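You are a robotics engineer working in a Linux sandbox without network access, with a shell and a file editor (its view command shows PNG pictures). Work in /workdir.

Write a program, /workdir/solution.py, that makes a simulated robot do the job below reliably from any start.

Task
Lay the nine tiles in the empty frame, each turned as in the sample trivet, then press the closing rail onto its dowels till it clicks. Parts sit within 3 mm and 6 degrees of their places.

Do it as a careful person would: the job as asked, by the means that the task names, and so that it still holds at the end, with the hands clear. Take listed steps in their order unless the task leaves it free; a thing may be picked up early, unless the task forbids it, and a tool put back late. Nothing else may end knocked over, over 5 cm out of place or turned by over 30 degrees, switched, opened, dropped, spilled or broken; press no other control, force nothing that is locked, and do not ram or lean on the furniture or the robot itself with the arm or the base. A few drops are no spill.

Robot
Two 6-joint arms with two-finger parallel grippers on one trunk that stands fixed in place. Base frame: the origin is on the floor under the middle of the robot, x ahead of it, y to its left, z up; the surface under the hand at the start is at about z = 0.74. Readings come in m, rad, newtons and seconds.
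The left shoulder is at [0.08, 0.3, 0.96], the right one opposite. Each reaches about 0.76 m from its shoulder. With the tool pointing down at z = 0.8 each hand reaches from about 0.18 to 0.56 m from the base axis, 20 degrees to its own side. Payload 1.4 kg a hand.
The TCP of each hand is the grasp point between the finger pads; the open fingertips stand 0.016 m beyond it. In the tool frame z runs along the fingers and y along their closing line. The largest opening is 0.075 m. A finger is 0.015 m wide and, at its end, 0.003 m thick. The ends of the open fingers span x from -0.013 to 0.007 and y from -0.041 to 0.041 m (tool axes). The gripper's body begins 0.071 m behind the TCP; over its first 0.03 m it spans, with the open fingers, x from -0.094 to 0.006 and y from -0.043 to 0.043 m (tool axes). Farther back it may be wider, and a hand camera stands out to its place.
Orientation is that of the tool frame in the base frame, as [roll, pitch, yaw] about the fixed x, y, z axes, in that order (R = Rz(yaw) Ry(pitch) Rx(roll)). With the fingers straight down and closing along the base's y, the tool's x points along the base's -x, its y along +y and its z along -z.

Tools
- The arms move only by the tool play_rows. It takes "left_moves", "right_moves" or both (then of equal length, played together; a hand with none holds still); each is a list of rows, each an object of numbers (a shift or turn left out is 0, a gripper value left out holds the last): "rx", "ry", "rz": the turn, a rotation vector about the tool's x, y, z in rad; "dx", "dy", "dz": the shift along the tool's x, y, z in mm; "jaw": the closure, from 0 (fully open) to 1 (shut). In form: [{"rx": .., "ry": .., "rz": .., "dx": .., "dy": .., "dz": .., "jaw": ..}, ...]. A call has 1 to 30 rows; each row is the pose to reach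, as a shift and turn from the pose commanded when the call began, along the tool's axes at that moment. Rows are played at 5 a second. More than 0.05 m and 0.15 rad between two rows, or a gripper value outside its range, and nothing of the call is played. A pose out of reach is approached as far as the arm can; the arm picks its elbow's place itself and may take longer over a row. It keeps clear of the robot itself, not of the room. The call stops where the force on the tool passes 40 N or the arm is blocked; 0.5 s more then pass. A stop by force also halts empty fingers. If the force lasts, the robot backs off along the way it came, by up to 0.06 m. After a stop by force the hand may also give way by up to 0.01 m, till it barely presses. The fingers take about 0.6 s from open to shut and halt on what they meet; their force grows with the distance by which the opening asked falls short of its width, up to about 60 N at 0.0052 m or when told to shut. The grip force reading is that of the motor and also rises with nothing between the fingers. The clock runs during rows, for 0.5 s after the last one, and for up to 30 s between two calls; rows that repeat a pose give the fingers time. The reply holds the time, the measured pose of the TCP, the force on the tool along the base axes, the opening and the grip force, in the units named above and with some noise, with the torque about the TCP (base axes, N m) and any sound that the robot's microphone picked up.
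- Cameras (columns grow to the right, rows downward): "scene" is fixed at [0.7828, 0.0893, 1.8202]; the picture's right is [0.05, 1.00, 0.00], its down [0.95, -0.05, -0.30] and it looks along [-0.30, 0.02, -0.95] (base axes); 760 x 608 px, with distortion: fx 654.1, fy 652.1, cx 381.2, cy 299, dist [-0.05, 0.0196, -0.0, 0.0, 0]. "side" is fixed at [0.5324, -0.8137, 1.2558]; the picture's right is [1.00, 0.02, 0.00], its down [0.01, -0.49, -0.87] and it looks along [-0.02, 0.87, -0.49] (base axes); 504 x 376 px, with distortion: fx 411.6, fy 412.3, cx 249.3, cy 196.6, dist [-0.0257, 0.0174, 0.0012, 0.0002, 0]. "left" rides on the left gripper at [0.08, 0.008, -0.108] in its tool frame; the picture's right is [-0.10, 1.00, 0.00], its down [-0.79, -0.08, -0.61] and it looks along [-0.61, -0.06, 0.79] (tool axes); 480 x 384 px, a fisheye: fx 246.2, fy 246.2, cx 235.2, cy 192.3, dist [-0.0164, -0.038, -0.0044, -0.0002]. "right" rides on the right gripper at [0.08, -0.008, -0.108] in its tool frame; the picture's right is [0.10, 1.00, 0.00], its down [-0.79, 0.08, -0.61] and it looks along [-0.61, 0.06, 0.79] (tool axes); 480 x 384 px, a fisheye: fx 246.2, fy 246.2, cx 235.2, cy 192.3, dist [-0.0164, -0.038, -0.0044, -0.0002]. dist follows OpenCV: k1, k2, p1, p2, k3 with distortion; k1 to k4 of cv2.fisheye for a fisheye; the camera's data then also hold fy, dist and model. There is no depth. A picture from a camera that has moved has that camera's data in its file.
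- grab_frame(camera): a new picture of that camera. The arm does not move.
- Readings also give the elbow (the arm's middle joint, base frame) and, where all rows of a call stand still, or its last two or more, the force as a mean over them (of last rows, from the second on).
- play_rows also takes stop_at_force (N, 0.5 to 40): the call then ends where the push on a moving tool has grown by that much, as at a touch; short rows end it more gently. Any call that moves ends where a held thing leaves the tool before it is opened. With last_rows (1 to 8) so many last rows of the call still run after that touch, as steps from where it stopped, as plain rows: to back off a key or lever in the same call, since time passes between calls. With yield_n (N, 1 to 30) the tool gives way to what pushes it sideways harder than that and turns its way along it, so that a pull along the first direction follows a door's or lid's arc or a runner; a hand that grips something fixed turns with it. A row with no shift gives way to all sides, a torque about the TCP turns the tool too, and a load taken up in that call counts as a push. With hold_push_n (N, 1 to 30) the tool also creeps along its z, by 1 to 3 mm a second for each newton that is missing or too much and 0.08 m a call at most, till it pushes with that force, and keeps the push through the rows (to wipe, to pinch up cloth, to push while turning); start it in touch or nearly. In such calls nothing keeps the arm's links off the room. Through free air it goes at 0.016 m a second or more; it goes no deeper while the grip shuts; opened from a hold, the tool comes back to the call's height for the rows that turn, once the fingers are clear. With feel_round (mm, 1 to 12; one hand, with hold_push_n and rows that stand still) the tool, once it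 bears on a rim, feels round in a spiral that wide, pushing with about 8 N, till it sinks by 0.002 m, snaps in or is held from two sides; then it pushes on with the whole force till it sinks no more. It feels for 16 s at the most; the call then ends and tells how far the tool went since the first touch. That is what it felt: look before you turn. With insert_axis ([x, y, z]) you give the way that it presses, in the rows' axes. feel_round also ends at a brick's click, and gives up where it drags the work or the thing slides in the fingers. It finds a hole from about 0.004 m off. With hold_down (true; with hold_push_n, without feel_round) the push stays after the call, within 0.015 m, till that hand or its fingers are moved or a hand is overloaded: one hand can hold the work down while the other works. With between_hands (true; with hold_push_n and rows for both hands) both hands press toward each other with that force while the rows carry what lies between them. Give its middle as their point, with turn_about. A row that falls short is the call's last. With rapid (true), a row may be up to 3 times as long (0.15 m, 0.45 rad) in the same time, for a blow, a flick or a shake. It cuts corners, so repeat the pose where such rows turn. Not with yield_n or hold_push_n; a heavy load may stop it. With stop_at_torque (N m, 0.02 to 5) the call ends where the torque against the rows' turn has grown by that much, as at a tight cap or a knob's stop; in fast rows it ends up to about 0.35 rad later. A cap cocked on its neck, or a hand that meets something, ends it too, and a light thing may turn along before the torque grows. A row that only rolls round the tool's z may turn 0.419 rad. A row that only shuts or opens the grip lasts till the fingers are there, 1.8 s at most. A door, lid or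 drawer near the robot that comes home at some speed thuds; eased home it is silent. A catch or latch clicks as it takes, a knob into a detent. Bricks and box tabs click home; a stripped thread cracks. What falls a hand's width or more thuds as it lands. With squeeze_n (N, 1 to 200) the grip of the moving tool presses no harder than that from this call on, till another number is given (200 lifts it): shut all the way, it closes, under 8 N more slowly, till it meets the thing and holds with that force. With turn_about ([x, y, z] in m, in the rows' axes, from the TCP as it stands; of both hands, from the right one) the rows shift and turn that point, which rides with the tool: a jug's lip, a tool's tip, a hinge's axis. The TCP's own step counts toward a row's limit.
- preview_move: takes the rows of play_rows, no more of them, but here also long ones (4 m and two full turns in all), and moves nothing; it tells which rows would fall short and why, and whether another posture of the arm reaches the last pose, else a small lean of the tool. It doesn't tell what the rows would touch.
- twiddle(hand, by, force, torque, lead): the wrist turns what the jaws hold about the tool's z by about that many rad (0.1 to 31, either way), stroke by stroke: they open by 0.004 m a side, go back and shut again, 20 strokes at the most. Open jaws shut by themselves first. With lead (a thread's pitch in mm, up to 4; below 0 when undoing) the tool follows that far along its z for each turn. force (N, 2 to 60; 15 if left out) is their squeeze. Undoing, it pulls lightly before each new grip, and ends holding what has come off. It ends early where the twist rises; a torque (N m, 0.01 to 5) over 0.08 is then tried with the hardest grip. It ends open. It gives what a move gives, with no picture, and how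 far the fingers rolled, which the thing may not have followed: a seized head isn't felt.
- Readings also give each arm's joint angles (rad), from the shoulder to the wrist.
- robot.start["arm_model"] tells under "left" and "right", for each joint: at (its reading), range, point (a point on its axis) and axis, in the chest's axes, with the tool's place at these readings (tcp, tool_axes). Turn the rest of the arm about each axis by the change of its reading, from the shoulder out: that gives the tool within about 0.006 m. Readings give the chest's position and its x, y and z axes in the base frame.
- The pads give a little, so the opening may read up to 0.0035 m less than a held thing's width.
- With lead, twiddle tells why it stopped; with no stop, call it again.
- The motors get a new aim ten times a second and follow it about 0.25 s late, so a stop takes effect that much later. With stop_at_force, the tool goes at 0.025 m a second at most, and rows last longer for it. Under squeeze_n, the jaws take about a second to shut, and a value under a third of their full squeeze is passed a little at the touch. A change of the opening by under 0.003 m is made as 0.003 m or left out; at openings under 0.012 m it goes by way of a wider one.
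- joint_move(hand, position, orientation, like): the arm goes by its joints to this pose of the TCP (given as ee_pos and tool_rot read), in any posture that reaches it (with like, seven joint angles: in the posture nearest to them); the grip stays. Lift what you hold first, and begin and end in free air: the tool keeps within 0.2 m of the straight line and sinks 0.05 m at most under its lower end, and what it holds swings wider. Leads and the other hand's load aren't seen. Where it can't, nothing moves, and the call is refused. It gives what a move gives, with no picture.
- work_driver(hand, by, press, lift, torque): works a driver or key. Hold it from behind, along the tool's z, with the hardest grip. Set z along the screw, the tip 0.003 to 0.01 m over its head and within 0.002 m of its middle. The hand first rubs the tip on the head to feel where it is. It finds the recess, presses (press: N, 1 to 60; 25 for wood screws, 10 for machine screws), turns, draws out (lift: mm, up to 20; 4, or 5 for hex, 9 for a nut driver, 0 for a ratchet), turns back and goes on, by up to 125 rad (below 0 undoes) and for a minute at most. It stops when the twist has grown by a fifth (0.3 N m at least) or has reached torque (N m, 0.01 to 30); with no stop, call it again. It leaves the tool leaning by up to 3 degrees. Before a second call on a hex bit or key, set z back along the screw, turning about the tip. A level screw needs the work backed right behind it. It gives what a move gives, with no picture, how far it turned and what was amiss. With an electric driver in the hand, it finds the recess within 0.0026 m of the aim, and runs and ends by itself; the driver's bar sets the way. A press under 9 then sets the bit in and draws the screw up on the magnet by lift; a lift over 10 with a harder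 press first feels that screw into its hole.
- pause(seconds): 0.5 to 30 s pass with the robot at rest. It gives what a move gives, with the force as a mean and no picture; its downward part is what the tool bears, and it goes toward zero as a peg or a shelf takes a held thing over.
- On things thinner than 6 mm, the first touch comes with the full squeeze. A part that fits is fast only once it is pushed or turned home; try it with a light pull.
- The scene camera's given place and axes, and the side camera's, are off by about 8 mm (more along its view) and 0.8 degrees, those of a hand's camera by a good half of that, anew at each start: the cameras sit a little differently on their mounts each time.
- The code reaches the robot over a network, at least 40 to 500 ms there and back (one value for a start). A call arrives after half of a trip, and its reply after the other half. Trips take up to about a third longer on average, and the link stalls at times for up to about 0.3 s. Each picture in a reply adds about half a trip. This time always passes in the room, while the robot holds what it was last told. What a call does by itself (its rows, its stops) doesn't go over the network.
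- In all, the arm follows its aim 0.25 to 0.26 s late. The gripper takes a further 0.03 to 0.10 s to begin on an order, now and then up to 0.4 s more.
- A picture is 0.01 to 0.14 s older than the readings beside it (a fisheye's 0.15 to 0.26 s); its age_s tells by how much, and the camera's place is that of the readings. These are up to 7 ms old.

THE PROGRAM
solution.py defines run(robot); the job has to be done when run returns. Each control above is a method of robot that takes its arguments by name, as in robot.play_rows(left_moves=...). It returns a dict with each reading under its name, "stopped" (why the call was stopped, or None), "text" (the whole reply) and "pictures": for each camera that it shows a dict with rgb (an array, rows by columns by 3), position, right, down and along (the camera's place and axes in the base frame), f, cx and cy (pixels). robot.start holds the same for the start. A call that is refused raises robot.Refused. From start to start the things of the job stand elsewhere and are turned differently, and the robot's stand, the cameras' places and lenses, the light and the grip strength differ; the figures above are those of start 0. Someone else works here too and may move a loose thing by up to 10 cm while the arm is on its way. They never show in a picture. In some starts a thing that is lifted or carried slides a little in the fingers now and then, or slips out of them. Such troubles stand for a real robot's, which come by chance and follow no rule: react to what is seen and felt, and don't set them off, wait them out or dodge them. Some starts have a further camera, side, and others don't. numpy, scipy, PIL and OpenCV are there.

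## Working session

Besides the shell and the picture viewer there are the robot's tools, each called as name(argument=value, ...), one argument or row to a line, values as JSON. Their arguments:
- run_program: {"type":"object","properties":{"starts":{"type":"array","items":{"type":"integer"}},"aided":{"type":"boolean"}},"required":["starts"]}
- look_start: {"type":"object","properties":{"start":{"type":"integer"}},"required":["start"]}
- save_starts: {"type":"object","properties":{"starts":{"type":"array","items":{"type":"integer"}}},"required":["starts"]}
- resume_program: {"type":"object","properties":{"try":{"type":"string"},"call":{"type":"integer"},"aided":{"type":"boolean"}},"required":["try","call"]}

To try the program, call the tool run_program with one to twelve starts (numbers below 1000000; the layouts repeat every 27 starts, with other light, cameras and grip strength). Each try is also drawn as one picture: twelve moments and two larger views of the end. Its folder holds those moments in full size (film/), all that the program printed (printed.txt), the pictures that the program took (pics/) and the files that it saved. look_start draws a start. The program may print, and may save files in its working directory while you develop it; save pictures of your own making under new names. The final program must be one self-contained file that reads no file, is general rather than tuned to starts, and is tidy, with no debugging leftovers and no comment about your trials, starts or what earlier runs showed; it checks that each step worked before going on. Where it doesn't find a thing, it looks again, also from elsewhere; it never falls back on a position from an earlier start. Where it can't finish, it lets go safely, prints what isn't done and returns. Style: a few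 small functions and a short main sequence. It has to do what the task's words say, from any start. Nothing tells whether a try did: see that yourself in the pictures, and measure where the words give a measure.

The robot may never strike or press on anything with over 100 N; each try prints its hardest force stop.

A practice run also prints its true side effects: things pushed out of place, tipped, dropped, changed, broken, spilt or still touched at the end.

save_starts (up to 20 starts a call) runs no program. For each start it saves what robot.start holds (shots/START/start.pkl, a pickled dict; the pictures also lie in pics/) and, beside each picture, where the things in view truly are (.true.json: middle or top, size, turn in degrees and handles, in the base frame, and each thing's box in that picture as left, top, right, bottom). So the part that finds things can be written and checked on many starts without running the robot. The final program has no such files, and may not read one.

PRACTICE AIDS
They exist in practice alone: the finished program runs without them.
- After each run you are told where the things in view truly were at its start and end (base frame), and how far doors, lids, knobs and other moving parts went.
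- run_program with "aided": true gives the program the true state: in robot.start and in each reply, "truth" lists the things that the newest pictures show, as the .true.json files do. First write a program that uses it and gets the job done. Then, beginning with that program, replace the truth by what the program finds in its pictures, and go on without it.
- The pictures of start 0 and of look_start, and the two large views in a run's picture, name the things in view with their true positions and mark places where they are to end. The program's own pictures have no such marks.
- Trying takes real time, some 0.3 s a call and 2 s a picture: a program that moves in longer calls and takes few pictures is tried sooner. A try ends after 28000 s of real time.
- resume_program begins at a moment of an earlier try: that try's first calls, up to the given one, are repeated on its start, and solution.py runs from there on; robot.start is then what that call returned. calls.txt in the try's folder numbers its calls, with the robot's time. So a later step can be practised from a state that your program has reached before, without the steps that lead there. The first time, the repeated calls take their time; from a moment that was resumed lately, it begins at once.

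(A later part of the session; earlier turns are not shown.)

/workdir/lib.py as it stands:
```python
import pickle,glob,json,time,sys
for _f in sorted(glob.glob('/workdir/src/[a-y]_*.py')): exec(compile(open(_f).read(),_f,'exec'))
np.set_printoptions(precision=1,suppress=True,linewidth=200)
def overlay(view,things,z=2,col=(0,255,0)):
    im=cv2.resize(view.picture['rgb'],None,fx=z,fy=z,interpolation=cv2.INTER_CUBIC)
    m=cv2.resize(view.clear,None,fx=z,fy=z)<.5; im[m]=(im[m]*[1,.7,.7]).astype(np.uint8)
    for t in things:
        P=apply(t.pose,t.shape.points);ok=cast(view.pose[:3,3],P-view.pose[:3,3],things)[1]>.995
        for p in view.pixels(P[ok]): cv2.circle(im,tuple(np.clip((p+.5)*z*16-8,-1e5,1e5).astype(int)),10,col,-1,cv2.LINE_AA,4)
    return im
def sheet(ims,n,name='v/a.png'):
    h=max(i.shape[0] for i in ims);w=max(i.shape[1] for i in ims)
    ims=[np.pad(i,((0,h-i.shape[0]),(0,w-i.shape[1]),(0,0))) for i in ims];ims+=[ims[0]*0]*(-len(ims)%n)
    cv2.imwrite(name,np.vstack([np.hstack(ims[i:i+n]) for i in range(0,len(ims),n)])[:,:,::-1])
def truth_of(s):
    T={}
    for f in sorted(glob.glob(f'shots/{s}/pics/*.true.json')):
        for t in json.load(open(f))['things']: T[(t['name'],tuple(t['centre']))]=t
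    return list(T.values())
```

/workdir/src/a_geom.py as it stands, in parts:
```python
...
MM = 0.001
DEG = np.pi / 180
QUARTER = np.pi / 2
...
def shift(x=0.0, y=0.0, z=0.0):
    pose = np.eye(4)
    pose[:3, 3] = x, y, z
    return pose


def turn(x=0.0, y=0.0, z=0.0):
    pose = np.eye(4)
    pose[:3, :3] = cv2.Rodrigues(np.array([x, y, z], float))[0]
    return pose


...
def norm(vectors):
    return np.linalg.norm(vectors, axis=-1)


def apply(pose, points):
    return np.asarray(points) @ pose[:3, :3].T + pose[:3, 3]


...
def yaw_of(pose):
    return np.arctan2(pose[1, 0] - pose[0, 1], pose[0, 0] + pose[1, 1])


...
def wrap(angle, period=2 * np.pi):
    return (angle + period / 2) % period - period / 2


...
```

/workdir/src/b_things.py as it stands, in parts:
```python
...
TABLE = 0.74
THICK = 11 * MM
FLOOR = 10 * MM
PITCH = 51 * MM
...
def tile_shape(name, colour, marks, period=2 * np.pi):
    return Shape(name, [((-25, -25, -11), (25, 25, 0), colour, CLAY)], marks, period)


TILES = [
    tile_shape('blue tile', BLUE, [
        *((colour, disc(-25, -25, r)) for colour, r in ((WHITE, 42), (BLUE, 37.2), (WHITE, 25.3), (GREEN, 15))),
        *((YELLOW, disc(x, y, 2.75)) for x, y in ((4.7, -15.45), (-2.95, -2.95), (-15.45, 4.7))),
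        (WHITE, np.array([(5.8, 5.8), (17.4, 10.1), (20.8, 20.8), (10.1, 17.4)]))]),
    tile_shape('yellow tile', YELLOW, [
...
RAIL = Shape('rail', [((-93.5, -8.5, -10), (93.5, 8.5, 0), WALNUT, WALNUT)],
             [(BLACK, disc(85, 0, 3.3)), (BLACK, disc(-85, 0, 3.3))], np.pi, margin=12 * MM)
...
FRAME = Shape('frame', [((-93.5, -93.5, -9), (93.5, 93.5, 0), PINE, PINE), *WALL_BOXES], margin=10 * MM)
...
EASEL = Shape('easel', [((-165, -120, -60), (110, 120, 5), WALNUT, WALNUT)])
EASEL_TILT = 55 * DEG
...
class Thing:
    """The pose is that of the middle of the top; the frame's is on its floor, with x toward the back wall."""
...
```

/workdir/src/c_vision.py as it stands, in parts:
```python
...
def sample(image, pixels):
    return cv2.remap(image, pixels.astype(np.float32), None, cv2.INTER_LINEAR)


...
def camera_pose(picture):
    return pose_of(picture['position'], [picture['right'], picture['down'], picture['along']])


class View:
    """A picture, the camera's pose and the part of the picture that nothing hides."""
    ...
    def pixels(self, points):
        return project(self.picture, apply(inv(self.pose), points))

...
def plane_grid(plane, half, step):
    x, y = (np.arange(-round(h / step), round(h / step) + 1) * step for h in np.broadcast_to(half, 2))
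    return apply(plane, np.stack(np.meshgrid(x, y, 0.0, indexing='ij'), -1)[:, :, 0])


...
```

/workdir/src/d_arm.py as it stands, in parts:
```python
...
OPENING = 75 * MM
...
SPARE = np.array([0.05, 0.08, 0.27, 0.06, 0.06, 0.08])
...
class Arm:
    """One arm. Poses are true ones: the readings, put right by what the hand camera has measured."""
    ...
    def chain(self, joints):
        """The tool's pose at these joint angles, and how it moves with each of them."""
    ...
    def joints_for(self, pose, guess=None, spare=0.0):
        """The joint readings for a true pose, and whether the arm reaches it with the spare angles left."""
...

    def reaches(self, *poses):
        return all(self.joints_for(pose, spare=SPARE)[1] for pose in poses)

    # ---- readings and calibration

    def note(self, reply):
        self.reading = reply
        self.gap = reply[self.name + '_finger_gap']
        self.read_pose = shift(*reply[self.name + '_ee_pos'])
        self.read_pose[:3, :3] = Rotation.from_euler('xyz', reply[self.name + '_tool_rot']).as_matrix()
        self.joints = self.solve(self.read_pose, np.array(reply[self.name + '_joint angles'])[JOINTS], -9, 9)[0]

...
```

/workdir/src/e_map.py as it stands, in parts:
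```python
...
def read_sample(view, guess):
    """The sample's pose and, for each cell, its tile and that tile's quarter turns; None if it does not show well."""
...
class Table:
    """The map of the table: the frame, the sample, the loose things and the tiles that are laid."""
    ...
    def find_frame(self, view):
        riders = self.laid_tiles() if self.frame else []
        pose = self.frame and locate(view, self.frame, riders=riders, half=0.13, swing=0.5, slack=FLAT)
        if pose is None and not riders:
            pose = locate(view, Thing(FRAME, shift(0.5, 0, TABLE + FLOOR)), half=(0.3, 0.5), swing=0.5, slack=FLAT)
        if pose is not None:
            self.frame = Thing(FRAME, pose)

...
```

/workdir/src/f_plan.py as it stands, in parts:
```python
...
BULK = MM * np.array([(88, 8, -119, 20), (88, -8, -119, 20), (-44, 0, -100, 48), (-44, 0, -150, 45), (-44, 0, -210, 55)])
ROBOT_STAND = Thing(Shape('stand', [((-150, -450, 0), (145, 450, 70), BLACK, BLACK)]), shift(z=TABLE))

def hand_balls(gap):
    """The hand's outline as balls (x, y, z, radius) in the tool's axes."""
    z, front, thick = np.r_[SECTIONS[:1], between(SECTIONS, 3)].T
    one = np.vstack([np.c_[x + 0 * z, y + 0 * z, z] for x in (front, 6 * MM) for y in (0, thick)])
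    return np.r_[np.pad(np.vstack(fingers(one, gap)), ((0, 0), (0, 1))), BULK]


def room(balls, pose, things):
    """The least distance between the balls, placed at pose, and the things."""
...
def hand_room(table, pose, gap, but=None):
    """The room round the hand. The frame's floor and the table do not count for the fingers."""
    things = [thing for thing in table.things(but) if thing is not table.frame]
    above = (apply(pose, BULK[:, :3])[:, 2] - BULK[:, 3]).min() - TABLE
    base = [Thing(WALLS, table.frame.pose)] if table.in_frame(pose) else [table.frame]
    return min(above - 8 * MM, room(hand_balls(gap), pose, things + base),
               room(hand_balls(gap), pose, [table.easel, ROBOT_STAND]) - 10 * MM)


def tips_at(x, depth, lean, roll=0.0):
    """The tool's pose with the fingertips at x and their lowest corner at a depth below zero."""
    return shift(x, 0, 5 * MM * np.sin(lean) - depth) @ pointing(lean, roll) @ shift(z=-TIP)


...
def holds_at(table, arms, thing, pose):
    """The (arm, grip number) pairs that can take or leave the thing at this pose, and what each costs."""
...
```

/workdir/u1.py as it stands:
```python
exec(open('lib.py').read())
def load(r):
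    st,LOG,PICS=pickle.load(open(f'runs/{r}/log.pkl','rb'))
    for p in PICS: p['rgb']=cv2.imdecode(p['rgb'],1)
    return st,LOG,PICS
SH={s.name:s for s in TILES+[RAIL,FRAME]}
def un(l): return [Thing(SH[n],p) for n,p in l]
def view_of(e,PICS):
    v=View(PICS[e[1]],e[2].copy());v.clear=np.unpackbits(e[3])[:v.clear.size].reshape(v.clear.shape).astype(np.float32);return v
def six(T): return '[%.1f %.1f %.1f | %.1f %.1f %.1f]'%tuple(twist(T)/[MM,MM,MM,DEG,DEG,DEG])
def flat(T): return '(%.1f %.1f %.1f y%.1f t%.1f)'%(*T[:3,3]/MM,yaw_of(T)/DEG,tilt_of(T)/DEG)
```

```bash
cd /workdir; cat > u2.py <<'E'
exec(open('u1.py').read())
import re,collections
from scipy.optimize import differential_evolution
G=[];B=[];GJ=[];BJ=[]
for r in ('014_start1','014_start2'):
    st,out=pickle.load(open(f'runs/{r}/log.pkl','rb'))
    class R: start=st
    A={h:Arm(R,h) for h in('right','left')}
    for h,path,t in out:
        m=re.search(r'fall short: rows? (\d+)',t);k=int(m.group(1))-1 if m else len(path)
        if not m and 'every' not in t: print(t);continue
        G+=[A[h].chain(j)[0] for j in path[:k]];GJ+=path[:k]
        if m and 'body' in t: B.append(A[h].chain(path[k])[0]);BJ.append(path[k])
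G,B,GJ,BJ=map(np.array,(G,B,GJ,BJ))
print('elbow good max',np.sort(GJ[:,2])[-30:]/DEG)
B=B[BJ[:,2]<135*DEG];G=G[GJ[:,2]<135*DEG]
def rm(T,p):
    balls=MM*np.array([(0,40,15,p[2]),(0,-40,15,p[2]),(p[6],0,-119,p[3]),(p[7],p[8],-100,p[4]),(p[7],-p[8],-100,p[4]),(-44,0,-190,p[5])])
    P=np.einsum('nij,kj->nki',T[:,:3,:3],balls[:,:3])+T[:,None,:3,3]
    o=np.stack([P[...,0]-p[0]*MM,np.abs(P[...,1])-.45,P[...,2]-p[1]*MM],-1)
    return (norm(np.maximum(o,0))+np.minimum(o.max(-1),0)-balls[:,3]).min(1)/MM
def cost(p): return np.clip(1-rm(G,p),0,8).sum()+3*np.clip(1+rm(B,p),0,30).sum()
r=differential_evolution(cost,[(130,160),(795,825),(10,70),(20,90),(30,110),(30,110),(60,100),(-80,-20),(0,50)],seed=0,maxiter=120,popsize=10)
print(r.x,r.fun);print(np.sort(rm(G,r.x))[:40]);print(np.sort(rm(B,r.x))[::-1][:20],len(B))
E
python u2.py
```

```text
elbow good max [149.6 149.6 149.6 149.6 149.7 149.7 150.  150.  150.1 150.1 150.1 150.3 150.9 150.9 151.  151.1 151.1 151.4 151.4 151.6 151.6 152.1 152.4 153.1 153.2 153.4 153.9 154.7 154.8 155.4]
[144.4 818.   43.7  58.3 110.   57.2  74.4 -79.9   7.3] 206.32606960528
[-37.9 -25.1 -23.7 -12.7 -11.6 -11.3 -10.8 -10.1  -8.3  -6.8  -6.2  -5.5  -4.5  -4.   -3.5  -3.2  -2.1  -1.3  -1.   -0.6  -0.6  -0.6  -0.5  -0.5  -0.4  -0.2  -0.2  -0.1  -0.1   0.1   0.1   0.4   0.5
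   0.7   0.8   0.8   0.8   0.9   0.9   1. ]
[ 3.8  3.5  3.   1.6  1.2  1.   0.8 -0.4 -0.6 -0.9 -1.  -1.  -1.3 -1.5 -1.6 -1.8 -1.9 -2.1 -2.2 -2.5] 107
```

```bash
cd /workdir; cat > u2.py <<'E'
exec(open('u1.py').read())
import re
rows=[]
for r in ('014_start1','014_start2'):
    st,out=pickle.load(open(f'runs/{r}/log.pkl','rb'))
    class R: start=st
    A={h:Arm(R,h) for h in('right','left')}
    for h,path,t in out:
        m=re.search(r'fall short: rows? (\d+)',t);k=int(m.group(1))-1 if m else len(path)
        for i,j in enumerate(path[:k+1]):
            if i==k and 'body' not in t: continue
            T=A[h].chain(j)[0];c=apply(T,[.088,0,-.119]);b=A[h].base
            rows.append((i==k,room(hand_balls(.075),T,[ROBOT_STAND])/MM,norm(c[:2]-b[:2])/MM,c[2]/MM,min(norm(apply(T,BULK[2:,:3])[:,:2]-b[:2])-BULK[2:,3])/MM,*(j/DEG)))
R=np.array(rows);R=R[R[:,1]>48.5]
print(R[R[:,0]==1]);g=R[R[:,0]==0];print(g[np.argsort(g[:,2])[:25]])
E
python u2.py
```

```text
[[   1.   123.4   45.2 1028.1   98.3    7.6  -28.3  135.8   59.5   90.4    0.7]
 [   1.    93.9   51.5 1007.9  101.8   26.2  -26.6  139.8   54.6   91.9    8.2]
 [   1.    98.1   65.5 1000.5  116.    21.2  -22.8  139.    50.6   88.6   -6.3]
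 [   1.   102.7   61.2  995.7  101.8   27.7  -27.4  140.7   48.4   91.7    4.7]
 [   1.   103.5   90.2  994.    90.3   18.7  -30.2  142.1   52.7  100.6   33.1]
 [   1.    98.4   74.9  963.9  133.7   -0.5  -14.   143.5   40.5   89.5   -3. ]
 [   1.    95.9   90.2  993.5  105.3   38.   -26.1  140.5   49.6   98.2   26.6]
 [   1.    99.7   73.8 1008.7  112.3   25.9  -23.7  138.4   54.5   93.7   19. ]
 [   1.   103.7   72.6  986.9  111.4   25.5  -24.6  140.9   44.4   88.7   -4.1]
 [   1.    71.4   71.   981.   147.6    5.6   -8.7  140.5   48.2   90.    -2.5]
 [   1.    98.8   71.   994.4  131.9   10.   -16.7  139.2   50.1   90.9    7.5]]
[[   0.   124.7   49.2 1033.7  106.7    6.2  -26.   134.2   60.9   89.7   -0.9]
 [   0.   128.4   49.9 1032.5  101.8    7.3  -27.3  134.6   60.6   91.7    6.6]
 [   0.   126.    52.5 1032.4  106.9   12.8  -26.1  133.9   59.9   90.6    1.9]
 [   0.   120.9   54.6 1036.9  110.7    3.   -24.6  133.6   62.3   88.8   -9.2]
 [   0.   123.6   55.1 1038.   119.     2.8  -22.4  132.7   62.3   89.6   -2. ]
 [   0.   129.4   56.7 1031.2  110.1   -6.   -25.3  133.7   59.2   91.2    3.9]
 [   0.   127.9   57.2 1042.   122.4    2.2  -21.6  131.5   63.2   89.9    0.5]
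 [   0.   121.4   58.8 1036.   121.4   -6.8  -21.8  132.6   61.5   90.4    4.2]
 [   0.   117.7   60.  1032.4  112.5   24.9  -24.7  133.2   59.3   88.9   -6. ]
 [   0.   120.4   61.5 1040.7  125.1   18.3  -20.9  131.3   62.5   90.4    4.6]
 [   0.   126.    61.6 1031.9  117.    16.1  -23.4  132.9   59.1   91.1    3.9]
 [   0.   126.5   61.7 1029.3  108.8    4.9  -25.6  134.2   58.8   87.8  -10.7]
 [   0.   129.4   63.6 1033.2  119.    -8.7  -22.9  132.4   59.4   91.4    5. ]
 [   0.   123.4   63.9 1047.4  127.5   -3.5  -20.   130.4   65.1   91.    10. ]
 [   0.   125.3   64.1 1037.6  118.1    1.   -22.8  132.4   61.9   92.    11.8]
 [   0.   116.2   64.3 1028.1  112.8   23.9  -24.6  133.8   57.9   88.1   -9.3]
 [   0.   131.4   65.1 1048.9  134.    -4.6  -18.5  129.1   64.9   89.9   -3.3]
 [   0.   126.3   65.4 1033.9  118.7   -9.1  -22.9  132.5   59.9   91.7    9.1]
 [   0.   133.9   65.6 1034.4  120.8   -2.   -22.5  131.9   59.6   91.5    6.2]
 [   0.    84.5   65.7  989.    93.7   31.1  -29.4  143.    48.2   84.8  -15.9]
 [   0.   124.8   65.8 1047.3  135.6   -1.   -17.8  129.7   65.    90.1    5.6]
 [   0.   121.5   65.8 1036.9  119.8   10.1  -22.4  132.3   61.4   88.4  -11.6]
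 [   0.   127.1   65.9 1041.1  134.4   -2.8  -18.2  130.5   62.8   90.    -1.5]
 [   0.    89.3   66.  1018.9  124.    27.6  -20.1  136.1   57.7   88.8  -11.8]
 [   0.   136.7   66.5 1029.4  120.1   -6.1  -22.8  132.6   57.5   90.3    0.1]]
```

```bash
cd /workdir; python - <<'E'
import re
def sub(f,a,b):
    s=open(f).read();assert a in s,(f,a);open(f,'w').write(s.replace(a,b))
sub('src/b_things.py','THICK = 11 * MM\nFLOOR = 10 * MM','THICK = 10.3 * MM\nFLOOR = 10.5 * MM')
sub('src/b_things.py','((-25, -25, -11), (25, 25, 0)','((-25, -25, -10.5), (25, 25, 0)')
sub('src/d_arm.py','''    def reaches(self, *poses):
        return all(self.joints_for(pose, spare=SPARE)[1] for pose in poses)
''','''    def reaches(self, *poses):
        """Whether the arm gets to all these poses, with the hand clear of the robot itself."""
        for pose in poses:
            joints, reached = self.joints_for(pose, spare=SPARE)
            tool = self.chain(joints)[0]
            if not reached or room(hand_balls(OPENING), tool, [ROBOT_STAND]) < 48 * MM:
                return False
            if norm(apply(tool, BULK[0, :3])[:2] - self.base[:2]) < 0.1:
                return False
        return True
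''')
sub('src/f_plan.py','[table.easel, ROBOT_STAND]','[table.easel]')
E
cat > u3.py <<'E'
exec(open('u1.py').read())
def setup(s):
    st=pickle.load(open(f'shots/{s}/start.pkl','rb'));T=truth_of(s)
    class R: start=st
    arms=[Arm(R,h) for h in('right','left')];tb=Table()
    for t in T:
        for sh in TILES+[RAIL]:
            if sh.name in t['name']: tb.loose.append(Thing(sh,shift(*t['centre'][:2],.7505)@turn(z=t['yaw']*DEG)))
    try: fx,fy,tb.pattern=pickle.load(open(f'shots/{s}/fp.pkl','rb'));tb.pattern={c:(SH[n],k) for c,(n,k) in tb.pattern.items()}
    except FileNotFoundError:
        c=st['pictures']['scene'];v=View(c,camera_pose(c));tb.find_frame(v)
        p,tb.pattern=read_sample(v,shift(.25,0,.12)@tb.frame.pose@turn(y=-EASEL_TILT))
        f=tb.frame.pose;fx=.48 if abs(f[0,3]-p[0,3])>.26 else .53;fy=round(f[1,3]/.05)*.05
        for t in T:
            if 'frame' in t['name']: fx,fy=t['centre'][:2]
        pickle.dump((fx,fy,{c:(x.name,k) for c,(x,k) in tb.pattern.items()}),open(f'shots/{s}/fp.pkl','wb'))
    tb.frame=Thing(FRAME,shift(fx,fy,.7505));tb.easel=Thing(EASEL,shift(.757,fy,.872)@turn(y=-EASEL_TILT))
    return st,arms,tb
if __name__=='__main__':
  for s in range(27):
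    st,arms,tb=setup(s);out=[]
    for x in tb.loose:
        if not holds_at(tb,arms,x,x.pose):
            a=min(arms,key=lambda a:norm(x.pose[:2,3]-a.base[:2]));d=x.pose[:2,3]-a.base[:2]
            out.append('%s(%.0f,%.0f) r%.0f off%.0f'%(x.shape.name[0],*x.pose[:2,3]/MM,norm(d)/MM,wrap(yaw_of(x.pose)-np.arctan2(d[1],d[0]),QUARTER if x.shape is not RAIL else np.pi)/DEG))
    print(s,len(tb.loose),tb.frame.pose[:2,3]*1e3,out,flush=True)
E
python u3.py
```

```text
0 10 [480.  50.] ['y(701,374) r645 off32', 'y(244,308) r184 off16']
1 10 [ 480. -150.] []
2 10 [480. -50.] []
3 10 [480. -50.] []
4 10 [480. -50.] []
5 10 [ 530. -100.] ['y(681,-244) r623 off11']
6 10 [480. -50.] []
7 10 [ 480. -150.] []
8 10 [480.   0.] []
9 10 [480. -50.] []
10 10 [ 480. -150.] ['b(654,54) r643 off-43']
11 10 [ 480. -100.] []
12 10 [530. -50.] []
13 10 [480. -50.] []
14 10 [ 480. -100.] ['b(719,-259) r660 off6', 'y(680,-16) r682 off24']
15 10 [480.  50.] []
16 10 [ 480. -100.] ['b(672,157) r628 off38']
17 10 [480.   0.] ['y(703,245) r645 off-39']
18 10 [480.  50.] []
19 10 [530. -50.] ['y(745,-374) r689 off-23', 'b(766,157) r720 off-44']
20 10 [480.  50.] []
21 10 [480.  50.] ['b(728,277) r668 off13', 'r(680,-173) r633 off-53']
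22 10 [480.  50.] []
23 10 [ 530. -150.] ['g(681,-23) r680 off-13', 'y(691,-343) r632 off-34', 'y(737,145) r695 off-2']
24 10 [480. -50.] []
25 10 [480. -50.] ['y(719,-332) r660 off-6']
26 10 [ 480. -100.] []
```

```bash
cd /workdir; cat > u2.py <<'E'
exec(open('u1.py').read())
import re,collections
from scipy.optimize import differential_evolution
G=[];B=[];GJ=[];BJ=[]
for r in ('014_start1','014_start2'):
    st,out=pickle.load(open(f'runs/{r}/log.pkl','rb'))
    class R: start=st
    A={h:Arm(R,h) for h in('right','left')}
    for h,path,t in out:
        m=re.search(r'fall short: rows? (\d+)',t);k=int(m.group(1))-1 if m else len(path)
        G+=[A[h].chain(j)[0] for j in path[:k]];GJ+=path[:k]
        if m and 'body' in t:
            T=A[h].chain(path[k])[0]
            if norm(apply(T,[.088,0,-.119])[:2]-A[h].base[:2])>.095: B.append(T)
G,B=map(np.array,(G,B))
def balls(p): return MM*np.array([(0,40,15,p[0]),(0,-40,15,p[0]),(p[1],0,-119,p[2]),(p[3],p[4],p[5],p[6]),(p[3],-p[4],p[5],p[6]),(0,p[7],-70,p[8]),(0,-p[7],-70,p[8])])
def rm(T,p):
    b=balls(p)
    P=np.einsum('nij,kj->nki',T[:,:3,:3],b[:,:3])+T[:,None,:3,3]
    o=np.stack([P[...,0]-.145,np.abs(P[...,1])-.45,P[...,2]-.81],-1)
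    return (norm(np.maximum(o,0))+np.minimum(o.max(-1),0)-b[:,3]).min(1)/MM
def cost(p): return np.clip(1-rm(G,p),0,8).sum()+3*np.clip(1+rm(B,p),0,30).sum()
for seed in (0,1):
  r=differential_evolution(cost,[(10,70),(60,100),(20,90),(-120,-20),(0,70),(-130,-40),(20,110),(0,80),(10,70)],seed=seed,maxiter=150,popsize=10)
  print(r.x,r.fun);print(np.sort(rm(G,r.x))[:30]);print(np.sort(rm(B,r.x))[::-1][:20],len(B))
E
python u2.py
```

```text
[ 48.4  69.8  70.  -60.9  27.2 -40.   67.1  39.6  51.1] 402.52397168146484
[-50.4 -50.4 -36.4 -31.8 -31.8 -27.9 -23.  -17.7 -16.2 -15.  -13.5 -11.6 -11.4 -11.4 -11.2 -11.  -10.8  -8.6  -8.2  -8.   -7.9  -7.9  -7.8  -6.5  -6.5  -6.1  -6.   -6.   -5.8  -5.5]
[ 3.3  2.9  1.2  0.8  0.8  0.4  0.  -0.1 -0.2 -0.2 -0.4 -0.4 -0.7 -0.9 -0.9 -1.  -1.1 -1.4 -1.6 -1.7] 160
[ 48.4  69.8  70.  -61.1  27.8 -40.8  66.8  39.   51. ] 403.29085651028277
[-50.4 -50.4 -36.5 -31.8 -31.8 -27.9 -23.  -17.7 -16.2 -15.  -13.6 -11.6 -11.5 -11.4 -11.2 -11.  -10.9  -8.6  -8.2  -8.   -7.9  -7.9  -7.8  -6.6  -6.5  -6.1  -6.   -6.   -5.8  -5.6]
[ 3.3  2.8  1.2  0.8  0.8  0.4 -0.  -0.1 -0.2 -0.3 -0.4 -0.4 -0.8 -0.8 -0.9 -1.  -1.1 -1.4 -1.7 -1.8] 160
```

```bash
cd /workdir; python - <<'E'
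exec(open('u3.py').read().split("if __name__")[0])
ims=[]
for s in (14,23,21,19,10,16):
    st,arms,tb=setup(s);c=st['pictures']['scene'];v=View(c,camera_pose(c))
    g=plane_grid(shift(.55,-.05,.745),(.42,.62),.002)
    im=sample(c['rgb'],v.pixels(g))[::-1,::-1].copy();cv2.putText(im,str(s),(5,20),0,.7,(255,255,255));ims.append(im)
    p,_=read_sample(v,shift(.25,0,.12)@tb.frame.pose@turn(y=-EASEL_TILT));print(s,flat(p),flat(tb.frame.pose))
sheet(ims,2)
a=arms[1]
for roll in (0,90):
  for lean in (0,20,30,38,45,50,55,60):
    r=.8
    while not a.reaches(shift(.06+r,.3,.75)@tips_at(0,0,lean*DEG,roll*DEG)): r-=.005
    T=shift(.06+r,.3,.75)@tips_at(0,0,lean*DEG,roll*DEG)
    print(roll,lean,'%.3f'%r,(a.joints_for(T)[0]/DEG).round(),'bulk z',(apply(T,BULK[:,:3])[:,2]-BULK[:,3]-.74)/MM)
E
```

```text
Still running in the background as job /tmp/bash_jobs.1000/f7826fa93cda (pid 2868).
```

View /workdir/v/a.png

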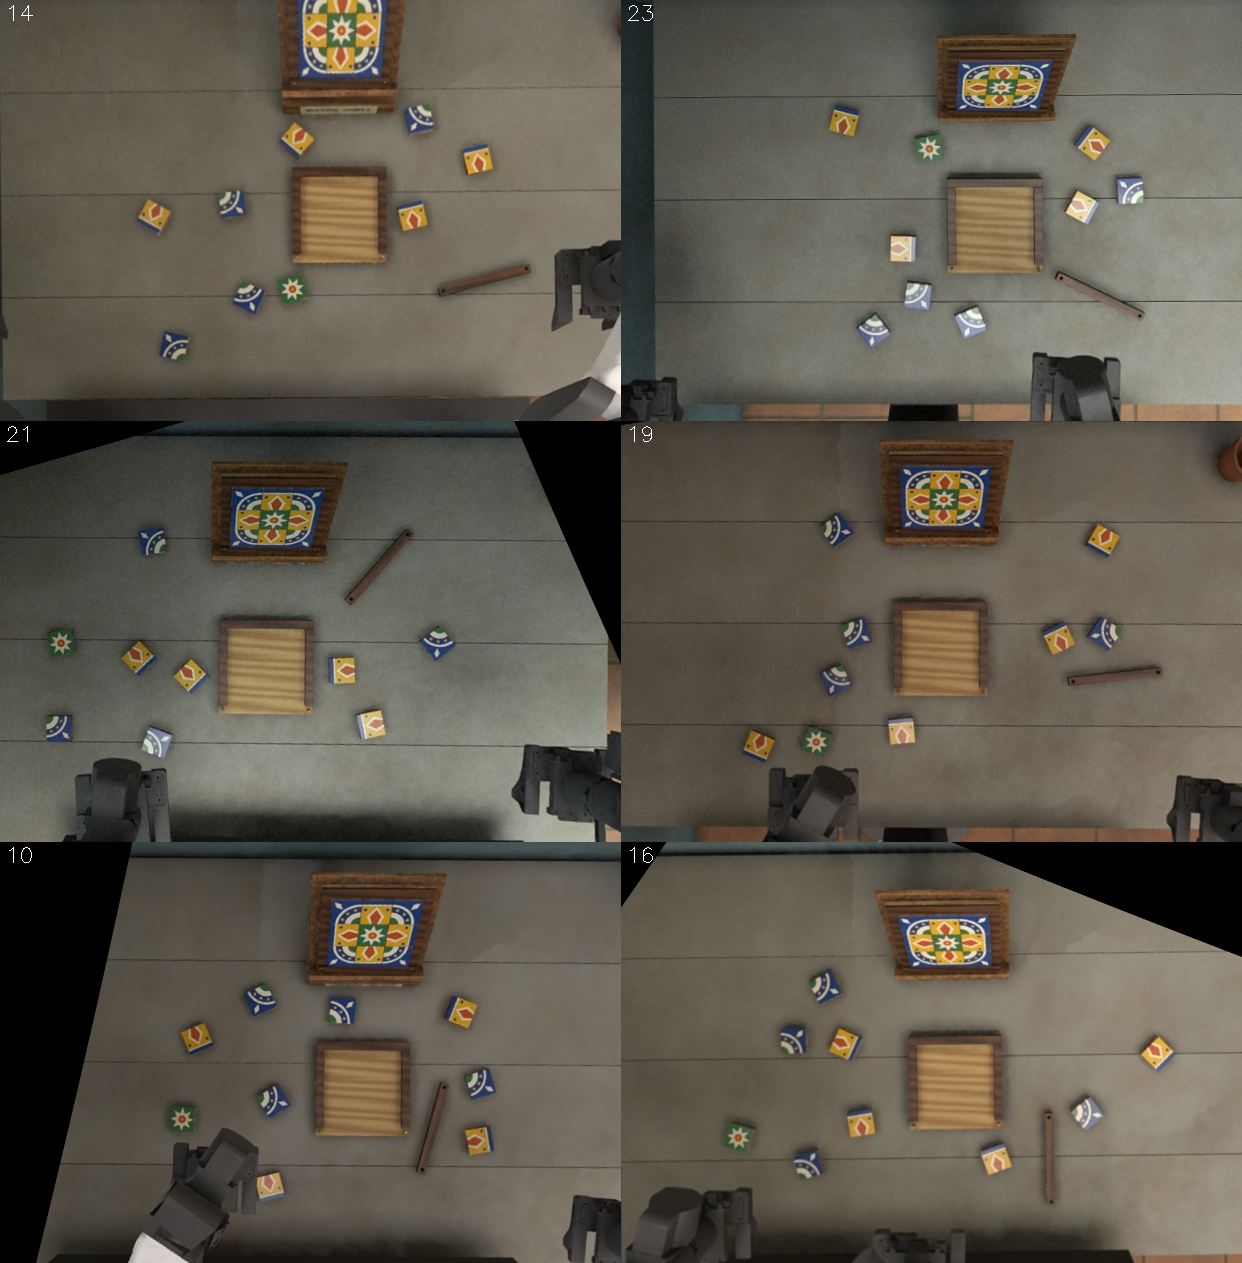

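```bash
cd /workdir; kill -- -$(cat /tmp/bash_jobs.1000/f7826fa93cda/pid); cat /tmp/bash_jobs.1000/f7826fa93cda/stdout; python - <<'E'
def sub(f,a,b):
    s=open(f).read();assert a in s,(f,a);open(f,'w').write(s.replace(a,b))
sub('u3.py',"fx=.48 if abs(f[0,3]-p[0,3])>.26 else .53","fx=.48 if f[0,3]<.512 else .53")
sub('u3.py',"shift(.757,fy,.872)","shift(fx+.28,fy,.872)")
sub('src/d_arm.py','''            if not reached or room(hand_balls(OPENING), tool, [ROBOT_STAND]) < 48 * MM:
                return False
            if norm(apply(tool, BULK[0, :3])[:2] - self.base[:2]) < 0.1:
                return False
''','''            folded = norm(apply(tool, BULK[0, :3])[:2] - self.base[:2]) < 0.1
            if not reached or folded or room(KEEP_OUT, tool, [ROBOT_STAND]) < 0:
                return False
''')
sub('src/f_plan.py',"ROBOT_STAND = ","KEEP_OUT = MM * np.array([(x, side * y, z, radius) for side in (1, -1) for x, y, z, radius in\n                          ((0, 40, 15, 52), (0, 40, -70, 55), (-61, 27, -40, 71), (70, 0, -119, 74))])\nROBOT_STAND = ")
E
rm shots/*/fp.pkl; timeout 400 python u3.py
```

```text
0 10 [480.  50.] ['y(701,374) r645 off32']
1 10 [ 480. -150.] []
2 10 [480. -50.] []
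3 10 [480. -50.] []
4 10 [480. -50.] []
5 10 [ 530. -100.] []
6 10 [480. -50.] []
7 10 [ 480. -150.] []
8 10 [480.   0.] []
9 10 [480. -50.] ['b(227,104) r257 off-35']
10 10 [ 480. -150.] ['b(654,54) r643 off-43']
11 10 [ 530. -100.] []
12 10 [530. -50.] []
13 10 [480. -50.] []
14 10 [ 530. -100.] ['b(719,-259) r660 off6', 'y(680,-16) r682 off24']
15 10 [480.  50.] []
16 10 [ 480. -100.] ['b(672,157) r628 off38']
17 10 [480.   0.] ['y(703,245) r645 off-39']
18 10 [480.  50.] []
19 10 [530. -50.] ['y(745,-374) r689 off-23', 'b(766,157) r720 off-44']
20 10 [480.  50.] []
21 10 [480.  50.] ['b(728,277) r668 off13', 'r(680,-173) r633 off-53']
22 10 [480.  50.] []
23 10 [ 530. -150.] ['g(681,-23) r680 off-13', 'y(691,-343) r632 off-34', 'y(737,145) r695 off-2']
24 10 [480. -50.] []
25 10 [480. -50.] ['y(719,-332) r660 off-6']
26 10 [ 480. -100.] []
```

```bash
cd /workdir; timeout 100 python - <<'E'
exec(open('u3.py').read().split("if __name__")[0])
st,arms,tb=setup(0)
a=arms[1]
for roll in (0,90):
  for lean in (0,20,30,38,45,50,55,60):
    r=.8
    while r>.3 and not a.reaches(shift(.06+r,.3,.75)@tips_at(0,0,lean*DEG,roll*DEG)): r-=.005
    T=shift(.06+r,.3,.75)@tips_at(0,0,lean*DEG,roll*DEG)
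    print(roll,lean,'%.3f'%r,(a.joints_for(T)[0]/DEG).round(),'bulk z',(apply(T,BULK[:,:3])[:,2]-BULK[:,3]-.74)/MM)
E
```

```text
0 0 0.475 [ 0. 71. 42. 67. 90. -0.] bulk z [125. 125.  78. 131. 181.]
0 20 0.565 [ 0. 71. 42. 47. 90. -0.] bulk z [ 88.5  88.5  87.8 137.7 184.1]
0 30 0.610 [ 0. 72. 41. 36. 90. -0.] bulk z [ 65.4  65.4  87.  133.3 175.2]
0 38 0.640 [ 0. 72. 45. 25. 90. -0.] bulk z [ 45.3  45.3  83.6 126.  163.3]
0 45 0.670 [ 0. 75. 43. 17. 90. -0.] bulk z [ 26.8  26.8  78.7 117.  149.5]
0 50 0.685 [ 0. 76. 45.  9. 90. -0.] bulk z [ 13.2  13.2  74.1 109.2 137.8]
0 55 0.705 [ 0. 79. 42.  4. 90. -0.] bulk z [ -0.6  -0.6  68.7 100.4 124.8]
0 60 0.715 [ 0. 79. 45. -5. 90. -0.] bulk z [-14.4 -14.4  62.4  90.4 110.4]
90 0 0.515 [-5. 70. 43. 66. 90. 85.] bulk z [125. 125.  78. 131. 181.]
90 20 0.605 [-5. 72. 42. 45. 88. 86.] bulk z [115.8 121.3  72.7 122.7 169.1]
90 30 0.645 [-5. 74. 44. 33. 88. 86.] bulk z [105.4 113.4  65.  111.3 153.2]
90 38 0.675 [-4. 76. 43. 23. 87. 86.] bulk z [ 94.5 104.4  56.5  98.9 136.2]
90 45 0.700 [-4. 79. 42. 14. 87. 87.] bulk z [ 83.3  94.7  47.6  85.9 118.3]
90 50 0.710 [-4. 79. 45.  6. 87. 87.] bulk z [ 74.5  86.7  40.4  75.5 104.1]
90 55 0.725 [-4. 83. 42. -0. 86. 87.] bulk z [65.  78.1 32.6 64.3 88.7]
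90 60 0.735 [-4. 85. 42. -7. 86. 88.] bulk z [54.9 68.8 24.3 52.3 72.3]
```

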